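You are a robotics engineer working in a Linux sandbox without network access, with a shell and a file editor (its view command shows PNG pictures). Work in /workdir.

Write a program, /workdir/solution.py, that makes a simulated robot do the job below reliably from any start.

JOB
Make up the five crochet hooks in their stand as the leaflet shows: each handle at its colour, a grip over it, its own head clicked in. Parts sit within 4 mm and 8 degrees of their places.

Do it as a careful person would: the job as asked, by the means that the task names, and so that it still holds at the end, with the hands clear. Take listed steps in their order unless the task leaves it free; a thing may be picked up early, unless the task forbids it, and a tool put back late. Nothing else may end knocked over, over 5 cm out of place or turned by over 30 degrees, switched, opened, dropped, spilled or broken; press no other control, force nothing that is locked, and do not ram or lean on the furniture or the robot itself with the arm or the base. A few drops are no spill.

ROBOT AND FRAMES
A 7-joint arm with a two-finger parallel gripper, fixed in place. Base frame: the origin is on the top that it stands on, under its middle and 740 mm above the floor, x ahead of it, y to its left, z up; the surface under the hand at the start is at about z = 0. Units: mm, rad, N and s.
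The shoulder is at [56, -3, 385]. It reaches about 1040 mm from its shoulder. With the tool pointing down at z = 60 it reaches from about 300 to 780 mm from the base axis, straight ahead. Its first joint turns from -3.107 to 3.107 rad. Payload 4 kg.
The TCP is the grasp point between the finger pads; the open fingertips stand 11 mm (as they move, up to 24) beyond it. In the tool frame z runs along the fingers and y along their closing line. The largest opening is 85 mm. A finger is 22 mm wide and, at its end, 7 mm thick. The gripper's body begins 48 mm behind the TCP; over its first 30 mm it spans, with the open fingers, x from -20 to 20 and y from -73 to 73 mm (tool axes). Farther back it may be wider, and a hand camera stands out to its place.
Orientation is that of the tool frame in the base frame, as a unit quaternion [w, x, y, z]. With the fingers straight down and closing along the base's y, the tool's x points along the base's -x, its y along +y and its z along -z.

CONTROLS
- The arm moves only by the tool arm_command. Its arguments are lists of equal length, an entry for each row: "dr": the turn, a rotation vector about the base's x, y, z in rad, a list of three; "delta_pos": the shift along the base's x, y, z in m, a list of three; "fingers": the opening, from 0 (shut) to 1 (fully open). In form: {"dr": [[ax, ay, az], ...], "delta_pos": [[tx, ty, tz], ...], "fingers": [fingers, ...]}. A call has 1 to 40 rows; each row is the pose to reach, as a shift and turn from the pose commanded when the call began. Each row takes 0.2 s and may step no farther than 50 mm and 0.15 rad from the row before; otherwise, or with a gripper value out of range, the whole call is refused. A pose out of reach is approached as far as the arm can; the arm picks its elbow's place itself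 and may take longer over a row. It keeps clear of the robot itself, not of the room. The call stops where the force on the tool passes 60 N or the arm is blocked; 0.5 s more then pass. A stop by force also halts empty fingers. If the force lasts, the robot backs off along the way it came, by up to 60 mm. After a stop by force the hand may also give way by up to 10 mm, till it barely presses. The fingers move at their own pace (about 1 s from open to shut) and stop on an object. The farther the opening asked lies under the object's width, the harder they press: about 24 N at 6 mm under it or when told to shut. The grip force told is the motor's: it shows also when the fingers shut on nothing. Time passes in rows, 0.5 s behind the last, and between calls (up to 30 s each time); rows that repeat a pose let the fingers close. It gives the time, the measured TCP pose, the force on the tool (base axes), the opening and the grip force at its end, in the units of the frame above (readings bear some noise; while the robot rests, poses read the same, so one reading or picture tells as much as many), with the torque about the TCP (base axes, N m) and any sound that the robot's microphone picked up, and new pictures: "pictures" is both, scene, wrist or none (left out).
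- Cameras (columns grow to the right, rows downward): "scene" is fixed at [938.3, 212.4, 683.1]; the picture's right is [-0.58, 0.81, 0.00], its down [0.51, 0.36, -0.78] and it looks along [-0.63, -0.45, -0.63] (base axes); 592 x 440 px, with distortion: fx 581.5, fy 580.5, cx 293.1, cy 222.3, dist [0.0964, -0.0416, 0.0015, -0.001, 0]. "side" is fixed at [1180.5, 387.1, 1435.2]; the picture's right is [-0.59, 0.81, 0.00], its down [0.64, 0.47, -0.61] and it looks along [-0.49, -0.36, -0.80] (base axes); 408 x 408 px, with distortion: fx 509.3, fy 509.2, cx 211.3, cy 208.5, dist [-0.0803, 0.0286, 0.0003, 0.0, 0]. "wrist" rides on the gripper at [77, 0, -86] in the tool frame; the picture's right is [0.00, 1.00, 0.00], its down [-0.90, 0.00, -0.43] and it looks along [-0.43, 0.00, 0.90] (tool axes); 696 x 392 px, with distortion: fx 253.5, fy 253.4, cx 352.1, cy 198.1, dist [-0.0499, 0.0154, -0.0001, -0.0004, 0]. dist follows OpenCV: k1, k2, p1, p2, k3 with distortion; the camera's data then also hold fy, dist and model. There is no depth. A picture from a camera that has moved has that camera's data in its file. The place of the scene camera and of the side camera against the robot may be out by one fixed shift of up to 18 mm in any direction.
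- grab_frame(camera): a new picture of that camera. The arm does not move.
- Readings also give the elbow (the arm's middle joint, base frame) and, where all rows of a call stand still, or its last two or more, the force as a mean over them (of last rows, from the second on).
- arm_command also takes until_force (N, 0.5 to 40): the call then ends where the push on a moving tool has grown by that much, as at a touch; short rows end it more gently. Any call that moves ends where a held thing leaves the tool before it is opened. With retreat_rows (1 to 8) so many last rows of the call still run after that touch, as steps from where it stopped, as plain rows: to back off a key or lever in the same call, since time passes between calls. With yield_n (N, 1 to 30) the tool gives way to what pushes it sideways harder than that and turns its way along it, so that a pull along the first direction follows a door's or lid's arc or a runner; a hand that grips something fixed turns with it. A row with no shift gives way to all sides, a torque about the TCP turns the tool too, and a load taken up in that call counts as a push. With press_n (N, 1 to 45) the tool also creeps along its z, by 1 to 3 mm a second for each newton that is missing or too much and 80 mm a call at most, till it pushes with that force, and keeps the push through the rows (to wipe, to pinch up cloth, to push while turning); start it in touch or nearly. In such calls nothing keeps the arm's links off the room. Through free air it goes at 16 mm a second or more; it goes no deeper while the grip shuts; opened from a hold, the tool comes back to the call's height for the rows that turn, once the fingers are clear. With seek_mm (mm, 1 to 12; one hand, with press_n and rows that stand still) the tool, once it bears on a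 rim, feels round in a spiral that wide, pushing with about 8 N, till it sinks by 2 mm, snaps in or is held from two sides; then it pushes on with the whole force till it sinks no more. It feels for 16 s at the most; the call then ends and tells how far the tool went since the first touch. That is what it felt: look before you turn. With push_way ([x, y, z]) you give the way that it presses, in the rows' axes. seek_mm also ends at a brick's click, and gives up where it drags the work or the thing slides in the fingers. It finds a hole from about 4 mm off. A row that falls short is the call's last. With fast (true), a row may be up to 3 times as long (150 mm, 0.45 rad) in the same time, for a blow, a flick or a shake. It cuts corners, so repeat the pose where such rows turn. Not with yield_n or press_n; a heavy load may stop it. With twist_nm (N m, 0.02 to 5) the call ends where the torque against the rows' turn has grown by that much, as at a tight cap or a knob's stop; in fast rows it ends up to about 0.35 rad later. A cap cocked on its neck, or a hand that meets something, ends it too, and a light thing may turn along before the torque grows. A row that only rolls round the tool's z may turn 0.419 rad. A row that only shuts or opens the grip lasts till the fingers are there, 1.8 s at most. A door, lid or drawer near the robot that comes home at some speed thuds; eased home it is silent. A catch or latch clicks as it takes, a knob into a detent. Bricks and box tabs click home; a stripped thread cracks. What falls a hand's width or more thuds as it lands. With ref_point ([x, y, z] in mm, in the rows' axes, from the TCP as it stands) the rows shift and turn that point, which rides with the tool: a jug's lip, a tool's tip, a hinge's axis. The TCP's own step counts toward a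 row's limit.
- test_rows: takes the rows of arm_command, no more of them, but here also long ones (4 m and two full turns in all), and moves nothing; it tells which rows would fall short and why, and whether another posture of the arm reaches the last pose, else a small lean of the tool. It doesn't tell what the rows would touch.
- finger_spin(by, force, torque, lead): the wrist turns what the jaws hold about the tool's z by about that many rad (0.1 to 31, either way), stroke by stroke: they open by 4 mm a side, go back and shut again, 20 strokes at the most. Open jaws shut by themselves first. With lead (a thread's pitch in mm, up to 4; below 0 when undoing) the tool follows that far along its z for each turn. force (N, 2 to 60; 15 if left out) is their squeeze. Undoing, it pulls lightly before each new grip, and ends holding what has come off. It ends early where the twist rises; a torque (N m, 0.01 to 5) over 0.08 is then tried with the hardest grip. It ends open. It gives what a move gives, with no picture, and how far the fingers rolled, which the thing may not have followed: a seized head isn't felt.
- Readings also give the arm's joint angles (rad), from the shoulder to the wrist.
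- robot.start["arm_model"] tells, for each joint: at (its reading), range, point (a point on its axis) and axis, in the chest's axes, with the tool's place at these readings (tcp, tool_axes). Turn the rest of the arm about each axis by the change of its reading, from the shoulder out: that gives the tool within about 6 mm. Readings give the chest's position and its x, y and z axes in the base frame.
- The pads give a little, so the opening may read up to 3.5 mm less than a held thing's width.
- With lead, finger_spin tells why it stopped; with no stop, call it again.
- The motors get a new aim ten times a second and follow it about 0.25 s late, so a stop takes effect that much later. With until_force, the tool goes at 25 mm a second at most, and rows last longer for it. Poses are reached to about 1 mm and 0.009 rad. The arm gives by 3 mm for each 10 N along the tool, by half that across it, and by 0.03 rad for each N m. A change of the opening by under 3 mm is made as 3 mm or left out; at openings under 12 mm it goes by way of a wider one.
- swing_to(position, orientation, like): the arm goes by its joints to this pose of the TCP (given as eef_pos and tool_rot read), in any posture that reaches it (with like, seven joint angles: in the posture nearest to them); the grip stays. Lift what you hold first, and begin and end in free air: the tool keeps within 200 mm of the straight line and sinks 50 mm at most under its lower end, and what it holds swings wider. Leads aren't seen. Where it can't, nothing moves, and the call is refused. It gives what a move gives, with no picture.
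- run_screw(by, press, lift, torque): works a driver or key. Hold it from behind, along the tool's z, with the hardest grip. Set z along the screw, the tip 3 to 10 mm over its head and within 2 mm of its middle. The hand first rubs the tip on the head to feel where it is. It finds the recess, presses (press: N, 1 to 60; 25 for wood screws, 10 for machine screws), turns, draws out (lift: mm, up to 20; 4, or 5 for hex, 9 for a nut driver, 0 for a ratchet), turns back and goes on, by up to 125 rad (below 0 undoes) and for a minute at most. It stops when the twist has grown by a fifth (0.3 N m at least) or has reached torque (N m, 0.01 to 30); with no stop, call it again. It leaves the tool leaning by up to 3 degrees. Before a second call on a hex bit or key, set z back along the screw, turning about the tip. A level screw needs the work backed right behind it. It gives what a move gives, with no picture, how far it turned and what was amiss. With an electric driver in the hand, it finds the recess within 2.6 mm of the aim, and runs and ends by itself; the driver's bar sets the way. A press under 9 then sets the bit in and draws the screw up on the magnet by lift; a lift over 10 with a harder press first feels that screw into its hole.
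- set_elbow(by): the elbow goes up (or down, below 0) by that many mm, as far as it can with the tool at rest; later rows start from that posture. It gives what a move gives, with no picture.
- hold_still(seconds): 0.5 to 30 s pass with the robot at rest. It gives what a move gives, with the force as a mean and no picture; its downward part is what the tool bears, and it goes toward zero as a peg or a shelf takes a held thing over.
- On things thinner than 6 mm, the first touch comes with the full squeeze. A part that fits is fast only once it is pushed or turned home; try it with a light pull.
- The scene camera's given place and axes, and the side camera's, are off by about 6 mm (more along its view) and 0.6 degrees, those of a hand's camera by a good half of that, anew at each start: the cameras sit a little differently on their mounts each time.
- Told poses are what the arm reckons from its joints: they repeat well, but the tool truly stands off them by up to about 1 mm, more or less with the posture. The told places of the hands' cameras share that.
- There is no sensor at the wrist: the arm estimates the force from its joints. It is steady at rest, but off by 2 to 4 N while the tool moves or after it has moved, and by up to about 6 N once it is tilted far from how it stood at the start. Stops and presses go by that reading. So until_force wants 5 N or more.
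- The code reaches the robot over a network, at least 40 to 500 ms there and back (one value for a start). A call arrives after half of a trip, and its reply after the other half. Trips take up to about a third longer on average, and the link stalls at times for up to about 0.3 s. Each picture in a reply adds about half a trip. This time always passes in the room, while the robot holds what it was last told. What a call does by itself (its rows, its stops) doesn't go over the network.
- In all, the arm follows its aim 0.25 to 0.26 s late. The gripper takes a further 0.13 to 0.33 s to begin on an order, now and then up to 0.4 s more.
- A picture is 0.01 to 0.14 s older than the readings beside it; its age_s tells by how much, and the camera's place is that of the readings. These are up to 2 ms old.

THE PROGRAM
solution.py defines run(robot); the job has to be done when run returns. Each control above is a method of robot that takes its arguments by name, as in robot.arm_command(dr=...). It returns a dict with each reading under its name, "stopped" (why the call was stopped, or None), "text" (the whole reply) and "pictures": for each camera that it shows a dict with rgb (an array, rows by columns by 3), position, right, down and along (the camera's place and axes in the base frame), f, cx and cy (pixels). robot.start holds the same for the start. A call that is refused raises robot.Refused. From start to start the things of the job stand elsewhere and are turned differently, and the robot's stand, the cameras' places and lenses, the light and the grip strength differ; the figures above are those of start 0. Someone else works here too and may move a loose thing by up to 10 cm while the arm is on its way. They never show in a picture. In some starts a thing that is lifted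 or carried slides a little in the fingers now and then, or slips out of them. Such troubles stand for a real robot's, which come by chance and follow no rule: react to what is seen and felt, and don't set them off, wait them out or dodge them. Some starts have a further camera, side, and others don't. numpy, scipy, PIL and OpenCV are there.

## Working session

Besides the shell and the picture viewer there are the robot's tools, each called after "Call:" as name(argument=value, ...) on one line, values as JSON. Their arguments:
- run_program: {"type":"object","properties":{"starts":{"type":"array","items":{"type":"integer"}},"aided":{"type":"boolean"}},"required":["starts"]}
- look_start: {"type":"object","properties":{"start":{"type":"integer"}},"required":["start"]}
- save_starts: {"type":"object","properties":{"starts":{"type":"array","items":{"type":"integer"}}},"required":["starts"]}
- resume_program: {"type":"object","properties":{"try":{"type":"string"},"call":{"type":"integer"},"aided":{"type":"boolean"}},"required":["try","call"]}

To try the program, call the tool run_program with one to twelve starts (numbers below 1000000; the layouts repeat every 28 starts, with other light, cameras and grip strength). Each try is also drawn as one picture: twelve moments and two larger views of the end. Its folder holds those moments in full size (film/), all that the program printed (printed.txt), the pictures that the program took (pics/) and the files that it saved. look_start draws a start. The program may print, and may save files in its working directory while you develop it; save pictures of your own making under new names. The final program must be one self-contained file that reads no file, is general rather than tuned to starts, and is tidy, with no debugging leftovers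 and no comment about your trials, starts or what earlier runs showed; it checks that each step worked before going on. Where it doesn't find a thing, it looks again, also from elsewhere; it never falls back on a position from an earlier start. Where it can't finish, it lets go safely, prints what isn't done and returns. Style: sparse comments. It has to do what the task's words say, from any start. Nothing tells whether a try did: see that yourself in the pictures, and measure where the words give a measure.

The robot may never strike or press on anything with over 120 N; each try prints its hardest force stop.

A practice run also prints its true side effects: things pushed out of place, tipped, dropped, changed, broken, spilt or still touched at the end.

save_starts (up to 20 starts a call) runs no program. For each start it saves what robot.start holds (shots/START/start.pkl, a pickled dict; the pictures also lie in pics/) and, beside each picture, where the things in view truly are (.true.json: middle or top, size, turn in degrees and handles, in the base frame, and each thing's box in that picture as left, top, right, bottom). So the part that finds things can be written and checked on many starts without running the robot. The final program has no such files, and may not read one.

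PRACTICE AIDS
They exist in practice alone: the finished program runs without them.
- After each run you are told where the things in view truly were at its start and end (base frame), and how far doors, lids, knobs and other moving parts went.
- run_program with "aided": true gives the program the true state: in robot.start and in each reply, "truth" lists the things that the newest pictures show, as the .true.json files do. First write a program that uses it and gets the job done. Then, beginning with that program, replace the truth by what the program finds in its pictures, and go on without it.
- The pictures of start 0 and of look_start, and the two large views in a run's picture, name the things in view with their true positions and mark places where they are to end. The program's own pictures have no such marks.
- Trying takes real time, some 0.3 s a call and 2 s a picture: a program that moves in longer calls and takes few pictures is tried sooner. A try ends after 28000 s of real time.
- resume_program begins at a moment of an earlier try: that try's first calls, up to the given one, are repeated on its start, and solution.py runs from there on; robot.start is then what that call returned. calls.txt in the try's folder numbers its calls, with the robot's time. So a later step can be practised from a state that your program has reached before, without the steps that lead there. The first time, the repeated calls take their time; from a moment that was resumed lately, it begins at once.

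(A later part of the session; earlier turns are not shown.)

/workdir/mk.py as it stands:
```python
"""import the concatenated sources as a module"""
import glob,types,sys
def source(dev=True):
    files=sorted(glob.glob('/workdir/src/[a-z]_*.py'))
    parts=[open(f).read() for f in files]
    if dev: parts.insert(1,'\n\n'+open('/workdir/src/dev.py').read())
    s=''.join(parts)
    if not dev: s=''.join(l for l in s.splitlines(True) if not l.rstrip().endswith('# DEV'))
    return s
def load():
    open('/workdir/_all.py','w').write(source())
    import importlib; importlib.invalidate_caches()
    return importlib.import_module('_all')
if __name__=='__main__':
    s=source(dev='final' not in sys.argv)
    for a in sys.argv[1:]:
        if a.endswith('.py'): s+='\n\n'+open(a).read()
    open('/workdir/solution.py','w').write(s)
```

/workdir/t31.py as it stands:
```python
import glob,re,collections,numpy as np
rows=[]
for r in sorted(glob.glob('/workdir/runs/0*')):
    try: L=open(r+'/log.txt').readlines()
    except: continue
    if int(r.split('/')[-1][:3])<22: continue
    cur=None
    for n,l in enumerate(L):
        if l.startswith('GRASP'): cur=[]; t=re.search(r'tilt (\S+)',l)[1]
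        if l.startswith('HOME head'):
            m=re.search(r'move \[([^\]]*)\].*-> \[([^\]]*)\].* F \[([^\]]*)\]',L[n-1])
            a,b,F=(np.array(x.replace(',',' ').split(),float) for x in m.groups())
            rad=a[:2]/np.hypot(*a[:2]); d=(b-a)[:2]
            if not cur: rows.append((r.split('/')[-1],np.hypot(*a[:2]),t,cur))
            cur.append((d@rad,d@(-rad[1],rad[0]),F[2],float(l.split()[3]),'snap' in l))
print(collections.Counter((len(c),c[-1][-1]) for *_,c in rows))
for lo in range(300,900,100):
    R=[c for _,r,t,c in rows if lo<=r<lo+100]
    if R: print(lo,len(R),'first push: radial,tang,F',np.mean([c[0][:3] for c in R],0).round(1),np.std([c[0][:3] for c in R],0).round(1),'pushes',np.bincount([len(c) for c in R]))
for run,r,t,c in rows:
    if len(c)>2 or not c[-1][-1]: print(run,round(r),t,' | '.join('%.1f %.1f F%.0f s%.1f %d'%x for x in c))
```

```bash
cd /workdir && python3 t31.py 2>&1 | tail -30; python3 t30.py 2>&1 | tail -30
```

```text
400 127 first push: radial,tang,F [ 1.6 -0.1 14. ] [0.3 0.2 1.7] pushes [  0 127]
500 166 first push: radial,tang,F [ 1.7 -0.1 12.6] [0.4 0.3 1.7] pushes [  0 163   1   1   1]
600 84 first push: radial,tang,F [ 2.  -0.  11.8] [0.6 0.4 1.6] pushes [ 0 71 12  0  1]
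700 32 first push: radial,tang,F [ 3.2  0.1 13. ] [0.3 0.3 1.5] pushes [ 0  0 26  6]
800 23 first push: radial,tang,F [ 3.3  0.  11.9] [0.2 0.3 1.9] pushes [ 0  1  6 10  6]
023_start62 819 -12 3.0 0.0 F12 s3.4 0 | 4.0 0.1 F14 s3.3 0 | 4.2 0.4 F14 s-1.3 1
023_start62 860 -24 3.1 0.0 F10 s4.0 0 | 4.1 0.2 F13 s3.2 0 | 5.4 0.5 F17 s3.0 0 | 6.7 0.7 F20 s2.4 0
023_start64 829 18 3.1 -0.1 F13 s4.1 0 | 4.4 -0.3 F16 s3.8 0 | 5.2 -0.5 F19 s3.4 0 | 5.3 -0.2 F19 s-0.4 1
025_start2 605 -42 1.5 -3.2 F17 s4.2 0 | 2.0 -3.2 F23 s3.5 0 | 2.7 -2.9 F27 s3.2 0 | 2.7 -3.8 F29 s0.6 0
029_start83 503 -24 1.4 1.9 F16 s1.3 0 | -2.0 3.4 F17 s-3.3 0 | -2.3 3.5 F24 s-4.0 0 | -2.3 3.6 F33 s-4.2 0
036_start1016 784 6 3.3 -0.2 F11 s3.6 0 | 3.7 -0.4 F15 s3.4 0 | 4.0 0.4 F15 s-1.2 1
036_start1016 831 -18 3.4 -0.1 F11 s4.1 0 | 4.4 -0.4 F15 s3.8 0 | 3.9 0.0 F14 s-1.2 1
037_start1016 829 18 3.5 -0.3 F8 s3.9 0 | 4.6 -0.0 F14 s3.4 0 | 5.3 -0.0 F17 s3.4 0 | 5.4 0.2 F16 s-1.5 1
037_start90 777 -6 3.5 0.3 F13 s4.2 0 | 4.2 -0.0 F17 s4.0 0 | 4.0 0.3 F17 s-0.6 1
037_start90 819 12 3.6 -0.1 F9 s4.5 0 | 3.7 -0.1 F14 s4.3 0 | 4.1 0.4 F14 s-0.6 1
037_start90 861 24 3.5 0.3 F11 s4.5 0 | 4.5 0.4 F15 s4.2 0 | 4.2 0.4 F18 s3.5 0 | 5.2 0.6 F17 s-1.2 1
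037_start92 784 6 4.0 -0.2 F13 s3.6 0 | 3.9 0.1 F17 s2.9 0 | 3.8 -0.3 F17 s-1.3 1
037_start92 830 18 3.1 -1.2 F14 s3.8 0 | 4.1 -0.9 F17 s3.1 0 | 4.5 -0.2 F14 s-1.8 1
038_start1016 784 6 3.3 0.1 F11 s4.0 0 | 4.3 0.0 F14 s3.7 0 | 4.6 -0.2 F15 s-0.7 1
038_start1016 829 18 3.1 0.2 F10 s4.2 0 | 4.3 0.4 F13 s3.6 0 | 4.2 0.6 F14 s-1.0 1
039_start99 579 -18 2.5 0.3 F14 s1.8 0 | 3.5 0.1 F20 s1.4 0 | 3.6 -0.0 F18 s-3.6 1
043_start118 818 12 2.9 0.3 F12 s4.0 0 | 4.0 0.0 F15 s3.4 0 | 4.2 -0.2 F15 s-1.4 1
043_start118 860 24 3.5 -0.0 F14 s4.0 0 | 4.3 0.3 F17 s3.5 0 | 5.2 0.3 F20 s3.3 0 | 5.5 0.5 F18 s-1.7 1
044_start120 784 6 2.9 0.4 F12 s3.6 0 | 4.0 -0.5 F15 s3.1 0 | 4.1 -0.2 F15 s-1.7 1
044_start120 829 18 3.4 0.1 F13 s4.3 0 | 4.4 -0.2 F16 s3.6 0 | 4.2 -0.5 F14 s-2.4 1
044_start146 778 -6 3.1 -0.2 F14 s3.0 0 | 3.6 -0.2 F17 s2.7 0 | 4.0 0.2 F15 s-2.1 1
044_start146 862 -24 3.0 -0.1 F14 s5.2 0 | 5.1 0.1 F17 s4.9 0 | 4.7 -0.1 F16 s0.1 1
044_start148 829 18 3.6 0.3 F11 s3.5 0 | 4.5 -0.2 F14 s2.9 0 | 5.6 -0.1 F18 s2.5 0 | 6.1 0.0 F22 s2.4 0
044_start176 830 18 3.4 -0.4 F11 s4.2 0 | 4.4 -0.4 F15 s3.5 0 | 4.6 -0.0 F13 s-0.6 1
045_start202 862 24 2.8 0.3 F15 s4.9 0 | 5.4 0.4 F17 s4.4 0 | 4.4 0.6 F19 s-0.9 1
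044_start174 42 T:longer where it was
044_start176 36 E3.1 MISS E2.4 MISS E0.1 H-2.0 OK
044_start176 54 v74:S0.25(2.13/2.13) E-0.2 v75:S0.25(2.35/2.35) H-0.2 OK
045_start202 0 v38:S0.5(2.90/2.90) E1.2 v39:S12.75(2.19/0.00) MISS v41:S1.5(1.49/1.45) MISS v43:S5.0(1.43/0.00) E3.4 MISS v45:S7.25(1.49/0.00) E2.2 MISS T:go into its place
045_start202 0 v57:S1.0(2.51/2.51) E0.0 v58:S5.5(1.99/1.11) MISS v60:S-4.25(2.38/0.53) E0.3 v61:S-0.25(2.63/2.63) H0.7 OK
045_start202 42 E0.1 H-0.7 OK
045_start202 42 E0.6 H-1.1 OK
045_start204 54 v62:S-0.5(2.26/2.26) E-0.1 v63:S-0.5(2.48/2.48) H-0.5 OK
045_start230 0 v38:S0.25(2.11/2.11) E3.0 MISS v40:S8.25(1.56/0.41) E7.6 MISS v42:S8.25(1.51/0.50) E7.4 MISS v44:S8.25(1.85/0.46) E-0.6 v45:S0.0(1.94/1.94) H1.5 OK
045_start230 42 T:not in the hand
045_start230 42 E-0.1 H-0.5 OK
045_start232 66 v62:S0.0(2.81/2.81) E-0.3 v63:S0.0(2.90/2.90) H-1.0 OK

('grip', 6) -0.5 0.25 0.5 0.75 1 0.25 0 1 1.25 0.75 0 0 0 0.75 1 2.25* -0.25 1 0.5 0.5 1.25 -0.5 1.5*
('grip', 12) 1.75 0 3.25* -0.25 0.5 0 0.25 -0.5 0 0.25 0.25 0.25
('grip', 18) 0.75 0.5 -1 -0.25 -0.25
('grip', 36) -8* 0
('grip', 42) 0 3.5* -2 -2 2.25 3.25*
('grip', 54) -6.5 -0.5 -2.25 -2.5* -0.5 -2.5 -0.25 -6 0.25 -0.5
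('grip', 66) 0
('handle', 6) 0 -0.25 0 0.75 0 0.25 1.75 -0.5 0.5 1.75* 1.75 -0.25 0.25 0.25 -1.75 -2.75 2 1.5 -0.25 -0.75 1.5 2.5 0.5 -17* -0.5 2.25
('handle', 12) 1.25 2.75* -0.25 4.75 0.75 2* 1 5.5 -0.5 -0.5 -0.75 1.25 0.25 -0.5 -0.25 0 1.75 0 1.25 4.5 3 -0.75 -1.25
('handle', 18) -0.75 2 1 1.25 1.75 3.75* 0.25 -2.5* 0 1 0 0.25 0.25 -0.75 0.25 -2.25* 4.75* 0.75
('head', 6) -0.25 0.5 1.25 2.75* 2.25* 0.75 0.5 3.25* 1.5 -0.25 1.5* 0.25 0 0.75 1 -0.25 0.25 -0.25 -1.25 0.25
('head', 12) -1 0.25 0.5 1.25 0.75
('head', 18) 0.25 4.25* 1.25 -0.5 1.75 -2.5* 0.75 0 -0.25 -1
('head', 24) -1.25 -3.75
handle 0:0.836 6:0.885 12:0.926 18:0.958 24:0.981 30:0.995 36:1.000 42:0.996 48:0.982 54:0.960 60:0.928
grip 0:0.813 6:0.869 12:0.915 18:0.952 24:0.978 30:0.994 36:1.000 42:0.995 48:0.980 54:0.954 60:0.918
head 0:0.807 6:0.866 12:0.915 18:0.952 24:0.979 30:0.995 36:1.000 42:0.995 48:0.981 54:0.956 60:0.922
```

```bash
cd /workdir && grep -n "" runs/045_start202/log.txt | sed -n 1,200p | cut -c1-220 | sed -n 45,135p
```

```text
45:   . 79.4 swing [569.2 361.1 208.5] [ 0.62  0.92  0.    1.05 -0.    1.17 -0.22] -> [569.3, 361.7, 208.5]  F [1.7, 0.3, 2.2] gap 0.0  q [ 0.61  0.92 -0.    1.05  0.    1.17 -0.22]
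46:GRASP the purple handle  [569.19 361.19  58.05] cost 0.05 tilt -0 opening 27
47:   . 81.5 move [569.2 361.1 208.5]  -> [569.2, 360.5, 208.6]  F [3.1, 2.1, 1.9] gap 26.8  q [ 0.61  0.92 -0.    1.05  0.    1.17 -0.22]
48:VIEW 10
49:close_in the purple handle score 0.94 share 0.77 [-0.5  -0.15 -0.  ] [0.   0.06]
50:   . 86.0 move [568.7 361.  128.5] {'until_force': 12} -> [568.6, 361.0, 128.0]  F [-0.1, 1.0, 4.4] gap 26.8  q [ 0.61  1.02 -0.    1.12  0.    1.   -0.22]
51:VIEW 11
52:close_in the purple handle score 0.96 share 0.77 [0.13 0.28 0.01] [-0.08 -0.08]
53:   . 88.7 move [568.8 361.3  88.5] {'until_force': 12} -> [568.9, 360.8, 88.3]  F [-0.4, 0.2, 4.1] gap 26.8  q [ 0.61  1.08 -0.    1.13  0.    0.94 -0.22]
54:   . 90.0 move [568.8 361.3  88.5]  -> [569.0, 360.8, 88.5]  F [-0.4, 0.3, 4.3] gap 10.9  q [ 0.61  1.08 -0.    1.13  0.    0.94 -0.22]
55:   . 91.2 move [568.8 361.3  88.5]  -> [569.0, 360.8, 88.5]  F [-0.4, 0.4, 4.4] gap 10.9  q [ 0.61  1.08 -0.    1.13  0.    0.94 -0.22]
56:closed 10.9 22.0
57:   . 92.6 move [568.8 361.3 113.5]  -> [568.5, 361.0, 113.3]  F [1.1, 1.0, 1.6] gap 10.9  q [ 0.61  1.04 -0.    1.12  0.    0.98 -0.22]
58:   . 93.9 move [568.8 361.3 208.5]  -> [568.7, 361.4, 208.5]  F [0.0, 0.3, 2.3] gap 10.9  q [ 0.61  0.92 -0.    1.05  0.    1.18 -0.23]
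59:   . 96.0 swing [693.6 202.6 207.5] [0.31 1.04 0.   0.8  0.   1.31 0.08] -> [693.3, 202.6, 207.4]  F [-2.0, 3.0, 3.6] gap 10.9  q [ 0.3   1.03 -0.01  0.8   0.01  1.31  0.08]
60:   . 97.2 move [693.6 202.6 207.5]  -> [693.3, 202.6, 207.1]  F [-1.9, 3.0, 3.6] gap 10.9  q [ 0.3   1.03 -0.01  0.8   0.01  1.31  0.08]
61:VIEW 12
62:stand labels 0.97 share 0.91 sight 0.69 [-0.08  0.09  0.  ]
63:   . 101.1 move [693.6 202.6 140.5] {'until_force': 12} -> [693.5, 202.6, 140.2]  F [1.3, -0.7, 4.0] gap 10.9  q [ 0.3   1.11 -0.01  0.87  0.01  1.17  0.08]
64:VIEW 13
65:slide -0.25 3.65 against 3.65
66:stand labels 0.97 share 0.96 sight 0.59 [ 0.04 -0.36 -0.03]
67:   . 102.2 move [707.4 208.1 140.5]  -> [707.0, 208.2, 140.5]  F [-0.7, 0.0, 2.5] gap 10.9  q [ 0.31  1.15 -0.01  0.76  0.01  1.23  0.08]
68:   . 103.8 move [707.4 208.1 121.5] {'until_force': 10} -> [707.1, 208.0, 120.7]  F [0.2, -0.7, 3.9] gap 10.9  q [ 0.31  1.18 -0.01  0.78  0.01  1.19  0.08]
69:   . 106.0 move [707.4 208.1 110.5] {'until_force': 12} -> [707.3, 207.8, 110.5]  F [0.4, 0.9, 3.7] gap 10.9  q [ 0.3   1.19 -0.01  0.78  0.01  1.18  0.08]
70:ENTER handle lag 0.0
71:   . 109.0 move [707.4 208.1  92.5] {'until_force': 14} -> [707.7, 208.3, 94.4]  F [-0.7, 0.6, 4.9] gap 10.9  q [ 0.31  1.21 -0.01  0.78  0.01  1.15  0.08]
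72:HOME handle short -0.1
73:   . 109.9 move [707.4 208.1  94.9]  -> [707.6, 208.3, 94.4]  F [0.3, 0.9, 2.2] gap 10.9  q [ 0.3   1.21 -0.01  0.78  0.01  1.15  0.08]
74:   . 111.1 move [707.4 208.1  94.9]  -> [707.6, 208.3, 94.3]  F [0.4, 0.9, 1.8] gap 21.6  q [ 0.3   1.21 -0.01  0.78  0.01  1.15  0.08]
75:   . 112.3 move [707.4 208.1 114.9]  -> [707.1, 207.9, 115.1]  F [-0.9, 0.1, 0.8] gap 21.6  q [ 0.3   1.18 -0.01  0.78  0.01  1.18  0.08]
76:   . 113.8 move [707.4 208.1 164.9]  -> [707.9, 208.3, 165.0]  F [-0.2, -0.4, 2.0] gap 21.6  q [ 0.3   1.13 -0.01  0.74  0.01  1.28  0.08]
77:VIEW 14
78:close_in the purple handle score 0.90 share 0.68 [ 0.14 -0.33 -0.01] [-0.03 -0.17]
79:FITTED handle 3 [ 0.14 -0.33 -0.01]
80:   . 119.0 swing [635.1 433.9 208.4] [ 0.65  1.12  0.    0.62 -0.    1.3   0.01] -> [635.1, 434.0, 208.1]  F [1.1, -0.8, 2.6] gap 21.6  q [ 0.65  1.12 -0.    0.62  0.    1.3   0.  ]
81:GRASP the yellow handle  [636.68 435.15  58.05] cost 0.28 tilt 6 opening 27
82:   . 120.5 move [635.1 433.9 208.4]  -> [635.2, 433.8, 208.1]  F [1.6, -1.2, 1.9] gap 26.8  q [ 0.64  1.12 -0.    0.62  0.    1.3   0.01]
83:VIEW 15
84:close_in the yellow handle score 0.96 share 0.76 [-0.42  0.12 -0.01] [ 0.   -0.16]
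85:   . 125.1 move [634.7 434.1 128.4] {'until_force': 12} -> [634.3, 433.7, 128.5]  F [0.0, 0.8, 4.4] gap 26.8  q [ 0.64  1.19 -0.    0.71  0.01  1.13  0.01]
86:VIEW 16
87:close_in the yellow handle score 0.96 share 0.83 [ 0.46 -0.12  0.01] [-0.36 -0.33]
88:   . 127.8 move [635.1 433.9  88.4] {'until_force': 12} -> [635.0, 434.2, 88.0]  F [0.6, 0.4, 3.4] gap 26.8  q [ 0.64  1.25 -0.    0.72  0.01  1.07  0.01]
89:   . 129.0 move [635.1 433.9  88.4]  -> [635.0, 434.3, 88.2]  F [0.6, 0.5, 3.7] gap 10.9  q [ 0.64  1.25 -0.    0.72  0.01  1.07  0.01]
90:   . 130.2 move [635.1 433.9  88.4]  -> [635.0, 434.2, 88.2]  F [0.6, 0.5, 3.8] gap 10.9  q [ 0.64  1.25 -0.    0.72  0.01  1.07  0.01]
91:closed 10.9 22.2
92:   . 131.7 move [635.1 433.9 113.4]  -> [634.8, 434.1, 113.9]  F [0.7, -0.2, 2.0] gap 10.9  q [ 0.64  1.21 -0.    0.72  0.01  1.11  0.01]
93:   . 132.9 move [635.1 433.9 208.4]  -> [634.9, 433.5, 207.7]  F [-0.1, 0.5, 1.4] gap 10.9  q [ 0.64  1.12 -0.01  0.62  0.01  1.3   0.01]
94:   . 135.4 swing [661.9 157.9 207.4] [ 0.24  0.85  0.    1.21 -0.03  0.99  0.3 ] -> [661.8, 158.1, 207.7]  F [0.0, 2.1, 2.2] gap 10.9  q [ 0.23  0.85 -0.03  1.21 -0.    0.99  0.28]
95:   . 136.6 move [661.9 157.9 207.4]  -> [661.9, 157.8, 207.1]  F [0.5, 2.3, 2.3] gap 10.9  q [ 0.23  0.85 -0.03  1.21 -0.    0.99  0.28]
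96:VIEW 17
97:stand labels 0.97 share 0.88 sight 0.72 [ 0.32  0.42 -0.03]
98:   . 140.6 move [661.9 157.9 140.4] {'until_force': 12} -> [661.6, 158.2, 140.5]  F [1.9, 0.0, 2.5] gap 10.9  q [ 0.23  0.94 -0.03  1.26 -0.    0.84  0.28]
99:VIEW 18
100:slide 0.5 3.25 against 3.25
101:stand labels 0.97 share 0.94 sight 0.58 [-0.   -0.35  0.04]
102:   . 141.8 move [675.2 165.5 140.4]  -> [675.2, 165.4, 140.6]  F [-1.4, 1.0, 2.1] gap 10.9  q [ 0.23  0.97 -0.03  1.19 -0.    0.89  0.28]
103:   . 143.5 move [675.2 165.5 121.4] {'until_force': 10} -> [675.3, 165.5, 121.0]  F [-0.6, 0.9, 4.7] gap 10.9  q [ 0.24  1.   -0.03  1.2  -0.    0.85  0.28]
104:   . 145.7 move [675.2 165.5 110.4] {'until_force': 12} -> [674.8, 165.7, 110.5]  F [-1.0, 0.5, 3.4] gap 10.9  q [ 0.24  1.01 -0.03  1.2  -0.    0.83  0.28]
105:ENTER handle lag 0.1
106:   . 148.8 move [675.2 165.5  92.4] {'until_force': 14} -> [675.0, 165.7, 94.0]  F [-0.5, 0.4, 7.2] gap 10.9  q [ 0.24  1.04 -0.03  1.21 -0.    0.8   0.28]
107:HOME handle short -0.4
108:   . 149.6 move [675.2 165.5  94.5]  -> [675.0, 165.7, 94.0]  F [0.4, 0.7, 4.4] gap 10.9  q [ 0.24  1.04 -0.03  1.21 -0.    0.8   0.28]
109:   . 150.8 move [675.2 165.5  94.5]  -> [675.0, 165.7, 93.9]  F [0.3, 0.6, 3.8] gap 22.1  q [ 0.24  1.04 -0.03  1.21 -0.    0.8   0.28]
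110:   . 152.0 move [675.2 165.5 114.5]  -> [674.7, 165.3, 114.4]  F [0.0, 1.2, 0.5] gap 22.1  q [ 0.24  1.   -0.01  1.21 -0.02  0.83  0.29]
111:   . 153.5 move [675.2 165.5 164.5]  -> [674.8, 165.2, 164.5]  F [-0.6, 0.2, 2.6] gap 22.1  q [ 0.24  0.93 -0.01  1.18 -0.02  0.93  0.29]
112:VIEW 19
113:close_in the yellow handle score 0.91 share 0.65 [ 0.32 -0.47 -0.  ] [-0.01 -0.33]
114:FITTED handle 4 [ 0.32 -0.47 -0.  ]
115:   . 157.9 swing [534.1 320.7 208.1] [ 0.53  0.71  0.    1.53 -0.19  0.75  0.78] -> [533.4, 321.0, 209.0]  F [1.1, -0.1, 3.0] gap 22.1  q [ 0.52  0.7  -0.02  1.54 -0.16  0.74  0.76]
116:GRASP the red handle  [535.55 324.29  58.05] cost 0.67 tilt 12 opening 27
117:   . 159.6 move [534.1 320.7 208.1]  -> [533.6, 320.8, 208.6]  F [1.1, -0.2, 2.9] gap 26.8  q [ 0.51  0.7  -0.02  1.53 -0.16  0.74  0.76]
118:VIEW 20
119:close_in the red handle score 0.96 share 0.64 [-0.08  0.05 -0.  ] [ 0.07 -0.07]
120:   . 164.1 move [534.  320.8 128.1] {'until_force': 12} -> [533.8, 320.9, 128.0]  F [-0.4, 1.0, 3.5] gap 26.8  q [ 0.5   0.84 -0.05  1.59 -0.17  0.56  0.78]
121:VIEW 21
122:close_in the red handle score 0.92 share 0.71 [ 0.45  0.79 -0.  ] [ 0.09 -0.15]
123:   . 166.8 move [534.5 321.5  88.1] {'until_force': 12} -> [534.1, 321.2, 87.7]  F [0.0, -0.5, 3.7] gap 26.8  q [ 0.49  0.91 -0.06  1.59 -0.17  0.48  0.8 ]
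124:   . 168.4 move [534.5 321.5  88.1]  -> [534.0, 321.1, 87.6]  F [0.0, -0.5, 3.7] gap 10.9  q [ 0.49  0.91 -0.06  1.59 -0.17  0.48  0.8 ]
125:   . 169.6 move [534.5 321.5  88.1]  -> [534.0, 321.1, 87.6]  F [0.0, -0.5, 3.7] gap 10.9  q [ 0.49  0.91 -0.06  1.59 -0.17  0.48  0.8 ]
126:closed 10.9 21.5
127:   . 171.1 move [534.5 321.5 113.1]  -> [534.3, 322.2, 113.3]  F [0.7, 0.8, -0.6] gap 10.9  q [ 0.49  0.87 -0.05  1.59 -0.16  0.53  0.78]
128:   . 172.3 move [534.5 321.5 208.1]  -> [533.7, 321.3, 208.1]  F [0.6, 1.9, 1.0] gap 10.9  q [ 0.51  0.7  -0.02  1.53 -0.16  0.74  0.76]
129:   . 175.6 swing [753.4 282.3 207.1] [ 0.37  1.11  0.    0.66 -0.03  1.17  0.16] -> [753.8, 282.2, 206.6]  F [-2.0, 2.4, 0.9] gap 10.9  q [ 0.38  1.11  0.02  0.66 -0.06  1.17  0.17]
130:   . 176.8 move [753.4 282.3 207.1]  -> [753.6, 282.4, 206.8]  F [-2.0, 2.4, 0.9] gap 10.9  q [ 0.38  1.11  0.02  0.66 -0.06  1.17  0.17]
131:VIEW 22
132:stand labels 0.94 share 1.00 sight 0.40 [-0.26  0.69 -0.08]
133:   . 180.7 move [753.4 282.3 140.1] {'until_force': 12} -> [753.3, 282.4, 139.9]  F [0.8, 0.4, 2.2] gap 10.9  q [ 0.38  1.18  0.02  0.73 -0.06  1.03  0.18]
134:VIEW 23
135:slide 1.25 3.12 against 3.03
```

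```bash
cd /workdir && cat src/d_job.py | sed -n 1,420p
```

```text
# ---------------------------------------------------------------- the job

LOOKOUT, PAD, TOO_COSTLY = 310.0, 6.0, 12.0
# Per kind: the foot's height in its rack, in the finished hook and when only dropped into it, how deep it goes in,
# the opening that holds it, and the likeness that needs no nearer look.
# A grip that is squeezed flat won't go over a handle.
KINDS = dict(handle=dict(racked=6, fitted=12, dropped=12, depth=22, hold=0, sure=0.5),
             grip=dict(racked=0, fitted=58.3, dropped=58.3, depth=39.7, hold=18, sure=0.55),
             head=dict(racked=10, fitted=86, dropped=93.3, depth=12, hold=0, sure=0.6))
# Ways to come at a part: the fingers' skew to a lying part, their play round it, and what that costs.
# A part that is taken askew may sit crooked in the fingers, so it is only set aside.
STYLES = ((0, 16, 0), (0, 7, 1.5), (0.3, 22, 1.5), (-0.3, 22, 1.5), (0.6, 34, 3), (-0.6, 34, 3))
# The levels at which a fallen part may rest, and whether it stands there.
FALLS = (((0, 7, 14, RACK_TOP), False), ((STAND[2],), False), ((0, RACK_TOP, STAND[2]), True))
# Where to try next after a miss, from the measured place: ahead of the hand and to its side.
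TRIES = ((0, 0), (0, 0), (2, 0), (-2, 0), (0, 1.6), (0, -1.6), (4, 0), (-4, 0), (6, 0), (-6, 0))


def slant(frames):
    """The cost of holding the tool away from straight down."""
    angle = np.arccos(np.clip(-frames[..., 2, 2], -1, 1))
    return angle + 0.9 * angle ** 2


class Job:
    def __init__(self, robot):
        self.arm, self.fix = Arm(robot), np.zeros(6)
        self.stand = self.leaflet = self.view = None
        self.held, self.taken_at, self.setbacks = None, None, 0
        self.racks, self.fitted, self.loose, self.ruled_out, self.failed_grasps = {}, set(), [], [], []

    # ---- what is where

    def in_hook(self, kind, k, colour=None, state="fitted"):
        foot = at(carry(self.stand, HOLES)[k], KINDS[kind][state])
        return Part(kind, colour or ("black" if kind == "grip" else COLOURS[k]), foot, sunk=STAND[2] - foot[2] + 1)

    def open_hooks(self, kind):
        """The hooks that are ready for a part of this kind."""
        under = list(itertools.takewhile(kind.__ne__, KINDS))
        return [k for k in range(5) if (kind, k) not in self.fitted and all((u, k) in self.fitted for u in under)]

    def parts(self, but_at=None):
        """The known parts, but for those at a place."""
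        parts = self.loose + [self.in_hook(*key) for key in self.fitted]
        return [part for part in parts if but_at is None or level_distance(part.middle, but_at) > 6]

    def boxes(self):
        return list(self.racks.values()) + ([] if self.stand is None else [(*self.stand, *STAND)])

    def wedge(self):
        return [] if self.leaflet is None else [leaflet_wedge(self.leaflet)]

    def room(self, but_at=None):
        return Room([post for part in self.parts(but_at) for post in part.posts()], self.boxes(), self.leaflet)

    def balls(self, gap):
        balls = hand_balls(gap)
        return balls if self.held is None else np.r_[balls, self.held.balls()]

    def hidden(self, view, parts, point=None):
        """The pixels in which the hand, what it holds or other things may hide what is at a point, or the stand."""
        solids = []
        if point is not None:
            parts = [p for p in parts if level_distance(p.middle, view.place) < level_distance(point, view.place) + 5]
            solids = [block(*box) for box in self.boxes()] + self.wedge()
            solids = [solid for solid in solids if view.may_hide(solid, point)]
        if self.held is not None:
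            parts = parts + [self.held.moved(*view.tool())]
        return np.maximum(view.hand_mask(), view.masked(solids + [solid for p in parts for solid in p.solids()], 2))

    # ---- looking round

    def look(self, p=None, frame=None):
        down = p is not None and p[2] < self.arm.p[2] - 5
        if self.arm.move(p, frame, picture=True, **(dict(until_force=12) if down else {})):
            raise Trouble("the hand was stopped on its way")
        self.view = View(self.arm.reply["pictures"]["wrist"], self.fix, self.arm.gap)
        keepview(self)  # DEV
        return self.view

    def look_from(self, xy, z, heading):
        """A picture from the handiest pose near the one asked for."""
        shoulder = self.arm.model.shoulder
        out = at(xy, 0) - at(shoulder, 0)
        aim = at(shoulder + unit(out) * np.clip(np.linalg.norm(out), 300, 680), z)
        inward, swerve = grid(span(120, 20), span(0.6, 0.15)).T
        places, frames = aim - inward[:, None] * unit(out), tool_frame(heading + swerve, 0 * swerve)
        room, balls = self.room(), self.balls(self.arm.opening)
        if self.stand is not None and self.racks:
            room.boxes.append((*self.stand, 115, 12, 160))
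        cost = self.arm.strain(places, frames, [0]) + abs(inward) / 40 + 3 * abs(swerve)
        cost[room.clearance(balls, places, frames) < 12] = np.inf
        for k in np.argsort(cost)[:3]:
            if np.isfinite(cost[k]):
                with contextlib.suppress(Trouble):
                    self.arm.travel(places[k], frames[k], room, balls)
                    return [self.look()]
        return []

    def stand_axes(self):
        """Along the stand away from the robot, across it away from the leaflet, and the latter's heading."""
        along = about(2, self.stand[2])[:, 0]
        along = along * np.sign(along @ (at(self.stand, 0) - self.arm.model.shoulder))
        across = np.cross(UP, along)
        if self.leaflet is not None and across @ about(2, self.leaflet[2])[:, 1] > 0:
            across = -across
        return along, across, np.arctan2(across[1], across[0])

    def spot_stand(self, views):
        """Finds the stand roughly, leaving out its drawings on the leaflet once that is known."""
        found = [find_stand(view, np.maximum(view.hand_mask(), view.masked(self.wedge(), 0))) for view in views]
        found = [f for f in found if f[1] > 0.33 and (self.stand is None or level_distance(f[0], self.stand) < 160)]
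        if found:
            self.stand = max(found, key=lambda f: f[1])[0]
        return bool(found)

    def find_stand_again(self):
        views = self.look_at(self.stand)
        if not self.spot_stand(views):
            views += self.tour()
            if not self.spot_stand(views):
                raise Trouble("the stand is nowhere to be seen")
        self.stand = fit_stand(views, self.stand, [self.hidden(view, self.parts()) for view in views])[0]
        log("stand again", self.stand)  # DEV

    def begin(self):
        """Finds the stand and the leaflet, learns how the hand's camera sits, and finds the parts."""
        arm = self.arm
        first = [View(picture, gap=arm.gap if name == "wrist" else None)
                 for name, picture in arm.reply["pictures"].items()]
        arm.opening = 0
        arm.move(at(arm.p, max(arm.p[2], LOOKOUT)))
        ahead = arm.model.bearing(arm.p)
        for bearing in ahead + np.array([0, 0.8, -0.8, 1.6, -1.6, 2.4, -2.4, np.pi]):
            if self.spot_stand(first):
                break
            first += self.look_from(arm.model.shoulder + 520 * about(2, bearing)[:, 0], LOOKOUT + 60, bearing)
        if self.stand is None:
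            raise Trouble("the stand is nowhere to be seen")
        leaflet, score = find_leaflet(first, leaflet_guesses(self.stand))
        self.leaflet = leaflet if score > 0.3 else None
        views = self.tour()
        if not self.spot_stand(views):
            raise Trouble("the stand is nowhere to be seen")
        self.fix, self.stand = calibrate(views, self.stand)
        self.spot_leaflet(views)
        heading = self.stand_axes()[2]
        for z, swerve in ((190, np.pi), (190, np.pi / 2), (190, 0), (140, 0)):
            views += self.look_from(self.stand, z, heading + swerve)
        self.fix, self.stand = calibrate(views, self.stand)
        log("calibrated", self.fix[:3], np.degrees(self.fix[3:]), self.stand, self.leaflet)  # DEV
        self.take_stock(views)

    def look_round(self, near=None):
        """Finds everything anew, with a nearer look at one place."""
        self.arm.opening = self.arm.opening if self.held else 0
        views = self.tour()
        if self.spot_stand(views):
            self.stand = fit_stand(views, self.stand, [self.hidden(v, self.parts()) for v in views])[0]
        if near is not None:
            views += self.look_at(near)
        self.check_hooks(views)
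        self.take_stock(views)

    def look_at(self, xy, heights=(230, LOOKOUT)):
        """Pictures of a place from two sides, each from the first of the heights that is free."""
        headings = self.stand_axes()[2] + np.array([np.pi, 0])
        return [view for heading in headings
                for view in next(filter(None, (self.look_from(xy, z, heading) for z in heights)), [])]

    def tour(self):
        along, across, heading = self.stand_axes()
        stops = ((0, 0, 0), (170, 110, 0), (-170, 110, np.pi), (0, 0, np.pi))
        views = [view for u, v, swerve in stops
                 for view in self.look_from(at(self.stand, 0) + u * along + v * across, LOOKOUT, heading + swerve)]
        if not views:
            raise Trouble("the hand's camera can't be brought over the stand")
        return views

    def spot_leaflet(self, views):
        guesses = leaflet_guesses(self.stand)
        if self.leaflet is not None:
            views = views + self.look_from(carry(self.leaflet, [(0, -20, 0)])[0], LOOKOUT, self.leaflet[2] + np.pi / 2)
            guesses = self.leaflet + grid(span(30, 10), span(30, 10), span(0.08, 0.04))
        leaflet, score = find_leaflet(views, guesses)
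        log("leaflet", self.leaflet, leaflet, score)  # DEV
        if score > 0.4:
            self.leaflet = leaflet

    def search(self, kind, colour, views, count, levels, standing):
        """The best places for a part that stands or lies at one of some levels, over all the top round the stand."""
        part = Part(kind, colour, (0, 0, 0))
        solids = [solid for other in self.parts() for solid in other.solids()] + self.wedge()
        if max(levels) < STAND[2]:
            solids.append(block(*self.stand, *STAND))
        elif colour in COLOURS:
            solids.append(carry(self.stand, LABELS[COLOURS.index(colour)] + grid([-19, 19], [-10, 10], [0])))
        masks = [np.maximum(view.hand_mask(), view.masked(solids, 0)) for view in views]
        if standing:
            height, axes, spread = part.centre, UP[None], (4, 4, 0.01, 0.01, 0.01)
        else:
            height, spread = part.radius, (3, 4, 4, 0.15, 0.15)
            axes = about(2, np.arange(0, np.pi if kind == "grip" else 2 * np.pi, np.pi / 12))[..., 0]
        places = grid(span(600, 4), span(600, 4), np.add(levels, height))
        places = places[np.hypot(*places.T[:2]) < 600] + at(self.stand, 0)
        free = self.room().clearance(POINT, places)
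        guesses = candidates(part, places[(free > 3) & (free < height + 16)], axes, views, masks, count + 4)
        found = [fit_part(guess, views, masks, spread, (3, 2, 2)) for guess in guesses]
        found = [(share * best_shift(guess, views, masks, 0)[1], guess) for guess, share in found]
        log("search", kind, colour, levels, standing, [(round(float(s), 2), p.middle.round().tolist()) for s, p in found if s > 0.2])  # DEV
        return sorted(found, key=lambda f: -f[0])

    def examine(self, part):
        """A fallen part's pose from near pictures, or None. After some setbacks a faint likeness will do."""
        views = self.look_at(part.middle, (130, 190, 230, LOOKOUT))
        masks = [self.hidden(view, self.parts(), part.middle) for view in views]
        found, score = fit_fallen(part, views, masks) if views else (part, 0)
        log("examine", part, "share %.2f score %.2f" % (score, score), found.middle, found.axis)  # DEV
        for view, mask in zip(views, masks): show(self, view, found, mask)  # DEV
        if score > (0.2 if self.setbacks < 6 else 0.1):
            return found
        self.ruled_out.append(part.middle)
        return None

    def wanted(self):
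        """The parts that are neither fitted nor found, as (kind, colour, how many)."""
        known = [(part.kind, part.colour) for part in self.parts()]
        needs = [(kind, colour, 1) for kind in ("handle", "head") for colour in COLOURS] + [("grip", "black", 5)]
        return [(kind, colour, n - known.count((kind, colour))) for kind, colour, n in needs
                if n > known.count((kind, colour))]

    def take_stock(self, views):
        """Finds the loose parts; while some are missing, looks from farther round the stand."""
        along, across, heading = self.stand_axes()
        farther = [(-300, -60), (300, -60), (-150, 280), (250, 280), (-450, 120), (450, 120), (0, -120)]
        self.loose, self.ruled_out = [], []
        while True:
            self.find_loose(views)
            if not self.wanted() or not farther:
                return
            u, v = farther.pop(0)
            place = at(self.stand, 0) + u * along + v * across
            views = views + self.look_from(place, LOOKOUT, heading + np.pi * (v < 0))

    def find_loose(self, views):
        """Looks for the wanted parts as they were laid out, then in the hooks, then wherever they may have fallen."""
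        doubtful = []
        for kind, colour, count in self.wanted():
            for score, part in self.search(kind, colour, views, count, [KINDS[kind]["racked"]], True)[:count]:
                if score > KINDS[kind]["sure"] and self.may_be_racked(part):
                    self.loose.append(part)
                else:
                    doubtful.append((score, part))
            self.note_rack(kind)
        for kind, colour, count in self.wanted():
            dropped = [self.in_hook(kind, k, colour, "dropped") for k in self.open_hooks(kind)]
            self.loose += [part for part in dropped if self.shows(part, views) > 0.5][:count]
        self.find_fallen(views, doubtful)

    def find_fallen(self, views, doubtful=()):
        for kind, colour, count in self.wanted():
            found = [f for f in doubtful if (f[1].kind, f[1].colour) == (kind, colour)]
            found += [f for fall in FALLS for f in self.search(kind, colour, views, count, *fall)]
            faintest = 0.25 if kind == "grip" else 0.16
            guesses = [part for score, part in sorted(found, key=lambda f: -f[0])
                       if score > faintest and all(np.linalg.norm(part.middle - place) > 6 for place in self.ruled_out)]
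            for guess in guesses[:count + 2]:
                if count and all(np.linalg.norm(guess.middle - part.middle) > 15 for part in self.loose):
                    part = self.examine(guess)
                    self.loose += [part] if part else []
                    count -= bool(part)
            self.note_rack(kind)
        log("missing", self.wanted())  # DEV

    def may_be_racked(self, part):
        if part.kind not in self.racks:
            return True
        x, y, yaw, *half, _ = self.racks[part.kind]
        return (abs((part.foot - (x, y, 0)) @ about(2, yaw))[:2] < np.subtract(half, 14)).all()

    def note_rack(self, kind):
        xy = np.array([part.foot[:2] for part in self.loose if part.kind == kind and part.stands])
        if kind != "grip" and len(xy) == 5:
            _, sizes, ways = np.linalg.svd(xy - xy.mean(0))
            if sizes[1] < 6:
                self.racks[kind] = (*xy.mean(0), np.arctan2(ways[0, 1], ways[0, 0]), 125, 26, RACK_TOP)

    def shows(self, part, views):
        """How well the pictures show a part in a hook. From straight above, a handle's top looks like a head."""
        views = [view for view in views if unit(view.place - part.middle)[2] < 0.975] or views
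        score = best_shift(part, views, [self.hidden(view, self.parts(part.foot), part.middle) for view in views], 3)[1]
        log("check", part, part.foot, "%.2f" % score)  # DEV
        return score

    def check_hooks(self, views):
        """Forgets, from the top down, the fitted parts that the pictures don't show in their places."""
        for k in range(5):
            for kind in [kind for kind in reversed(KINDS) if (kind, k) in self.fitted]:
                if self.shows(self.in_hook(kind, k), views) > 0.3:
                    break
                self.fitted.remove((kind, k))

    # ---- taking a part

    def cost(self, places, frames, balls, room, rises):
        cost = self.arm.strain(places, frames, rises)
        open_ = np.flatnonzero(np.isfinite(cost))
        if len(open_):
            free = room.clearance(balls, places[open_], frames[open_])
            cost[open_] += np.where(free > 2, 4 * ramp(free, 7, 2) + ramp(free, 25, 5) ** 2, np.inf)
        return cost

    def grasp_point(self, part, frames):
        """Where the TCP goes to take a part, for an array of tool frames.

        The fingertips stay clear of the part's lower end, which has to go into its place, and of what it lies on.
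        """
        def extent(way):
            return PAD * (frames[..., 2] @ way) + 11 * abs(frames[..., 0] @ way) + 1.5

        lowest = -np.inf if part.grasp else part.profile[0, 0]
        point = part.point(np.maximum(part.grasp_height, lowest + extent(-part.axis))[..., None])
        rise = 0 if part.stands else np.maximum(extent(-UP) - np.minimum(part.radius, point[..., 2]), 0)[..., None]
        return point + rise * UP - (tip_reach(part.width) - PAD) * frames[..., 2]

    def placings(self, held, k):
        """The tool frames that hold a part upright over its hook, and what each costs."""
        frames = about(2, np.arange(0, 2 * np.pi, np.pi / 24)) @ held.frame.T
        foot = self.in_hook(held.kind, k).foot
        balls = hand_balls(held.width, 10)
        return frames, self.cost(foot - frames @ held.foot, frames, balls, self.room(foot), (0, 45, 90))

    def grasps(self, part, k=None):
        """The ways to take a part, and to fit it to hook k, cheapest first, as (cost, part, tool frame, opening)."""
        room, onward, ways = self.room(part.middle), {}, []
        ends = [part] if part.stands or part.kind != "grip" else [part, part.pointing(-part.axis).taken_by(part.grasp)]
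        square = part.stands or k is not None
        for (skew, play, extra), end in itertools.product(STYLES[:2] if square else STYLES, ends):
            if any(way[0] < extra + 1.5 for way in ways):
                break
            headings = np.arange(0, 2 * np.pi, np.pi / 24 if part.stands else np.pi)
            headings += 0 if part.stands else np.arctan2(end.axis[1], end.axis[0]) + skew
            frames = tool_frame(*grid(headings, np.radians(span(66, 6))).T)
            places = self.grasp_point(end, frames)
            cost = self.cost(places, frames, hand_balls(part.width, play), room, (0, 60, 120)) + slant(frames) + extra
            for middle, frame in self.failed_grasps:
                if np.linalg.norm(middle - part.middle) < 8:
                    cost += 1 + 1.5 * ramp(np.sum(frames * frame, (1, 2)), 2, 3)
            for n in np.flatnonzero(cost < cost.min() + 5):
                axis = frames[n].T @ end.axis
                key = round(np.arctan2(axis[0], axis[2]), 1)
                if key not in onward:
                    held = self.in_hand(end, places[n], frames[n])
                    camera_under = held.axis[0] < -0.6
                    onward[key] = 0 if k is None else self.placings(held, k)[1].min() + slant(held.frame) + camera_under
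                ways.append((cost[n] + onward[key], end, frames[n], part.width + play))
        return sorted((way for way in ways if way[0] < TOO_COSTLY), key=lambda way: way[0])[:30:3]

    def any_grasps(self, part):
        """The ways to take a part by any place, cheapest first."""
        ways = []
        for grasp in range(1 if part.stands else len(SHAPES[part.kind]["grasps"])):
            ways += [(cost + 0.3 * grasp, *rest) for cost, *rest in self.grasps(part.taken_by(grasp))]
        return sorted(ways, key=lambda way: way[0])

    @staticmethod
    def in_hand(part, p, frame):
        """A part as the closed fingers will hold it, in the tool frame."""
        axis = unit(frame.T @ part.axis * (1, 0, 1))
        foot = frame.T @ (part.point(part.grasp_height) - p) * (1, 0, 1) - part.grasp_height * axis
        return Part(part.kind, part.colour, foot, upright(axis, np.array([0, 1.0, 0])), grasp=part.grasp)

    def close_in(self, part, view, others, radius):
        """A part's place anew from a near picture, or None where it isn't about there."""
        mask = self.hidden(view, others, part.middle)
        shift, score = best_shift(part, [view], [mask], radius)
        lean = 0.015 if part.kind == "handle" else 0.003
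        spread = (3, 3, 0.2, lean, lean) if part.stands else (0.3, 3, 3, 0.1, 0.01)
        fits = [fit_part(guess, [view], [mask], spread, (6, 4, 3, 2, 2)) for guess in (part, part.moved(shift))]
        found, share = max(fits, key=lambda f: f[1])
        log("close_in", part, "score %.2f share %.2f" % (score, share), found.middle - part.middle, np.degrees(found.axis[:2]))  # DEV
        show(self, view, found, mask)  # DEV
        return found if min(score, share) > 0.15 and score * share > 0.1 else None

    def next_parts(self, kind):
        """The loose parts of a kind that can be fitted now, each with its hook."""
        for part in self.loose:
            hooks = [k for k in self.open_hooks(kind) if part.kind == kind and part.colour in ("black", COLOURS[k])]
            if hooks:
                yield part, min(hooks, key=lambda k: level_distance(self.in_hook(kind, k).foot, part.foot))

    def take(self, ways):
        """Closes the fingers on a part, in the first of the ways that is in reach."""
        arm = self.arm
        for _, part, frame, opening in ways:
            with contextlib.suppress(Trouble):
                arm.travel(self.grasp_point(part, frame) + 120 * UP, frame, self.room(), self.balls(arm.opening))
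                log("GRASP", part, part.grasp or "", part.middle, "cost %.2f tilt %.0f opening %.0f" % (_, np.degrees(np.arcsin(frame[2, 0])), opening))  # DEV
                if arm.can_reach(self.grasp_point(part, frame)):
                    break
        else:
            raise Trouble(f"{part} is out of reach")
        self.failed_grasps.append((part.middle, frame))
        arm.opening = opening
        others, found = self.parts(part.middle), part
        for rise, radius in ((120, 18), (40, 6)):
            found = self.close_in(found, self.look(self.grasp_point(found, frame) + rise * UP), others, radius)
            if found is None:
                raise Trouble(f"{part} is no longer where it was")
        p = self.grasp_point(found, frame)
        if arm.move(p, rest=1, until_force=12):
            raise Trouble(f"the hand met something on its way to {part}")
        for _ in range(3):
            arm.fingers(KINDS[part.kind]["hold"])
            arm.move(rest=2)
            log("closed", arm.gap, arm.reply["gripper_force"])  # DEV
            if arm.gap < part.width + 1 or arm.reply["gripper_force"] > 2:
```

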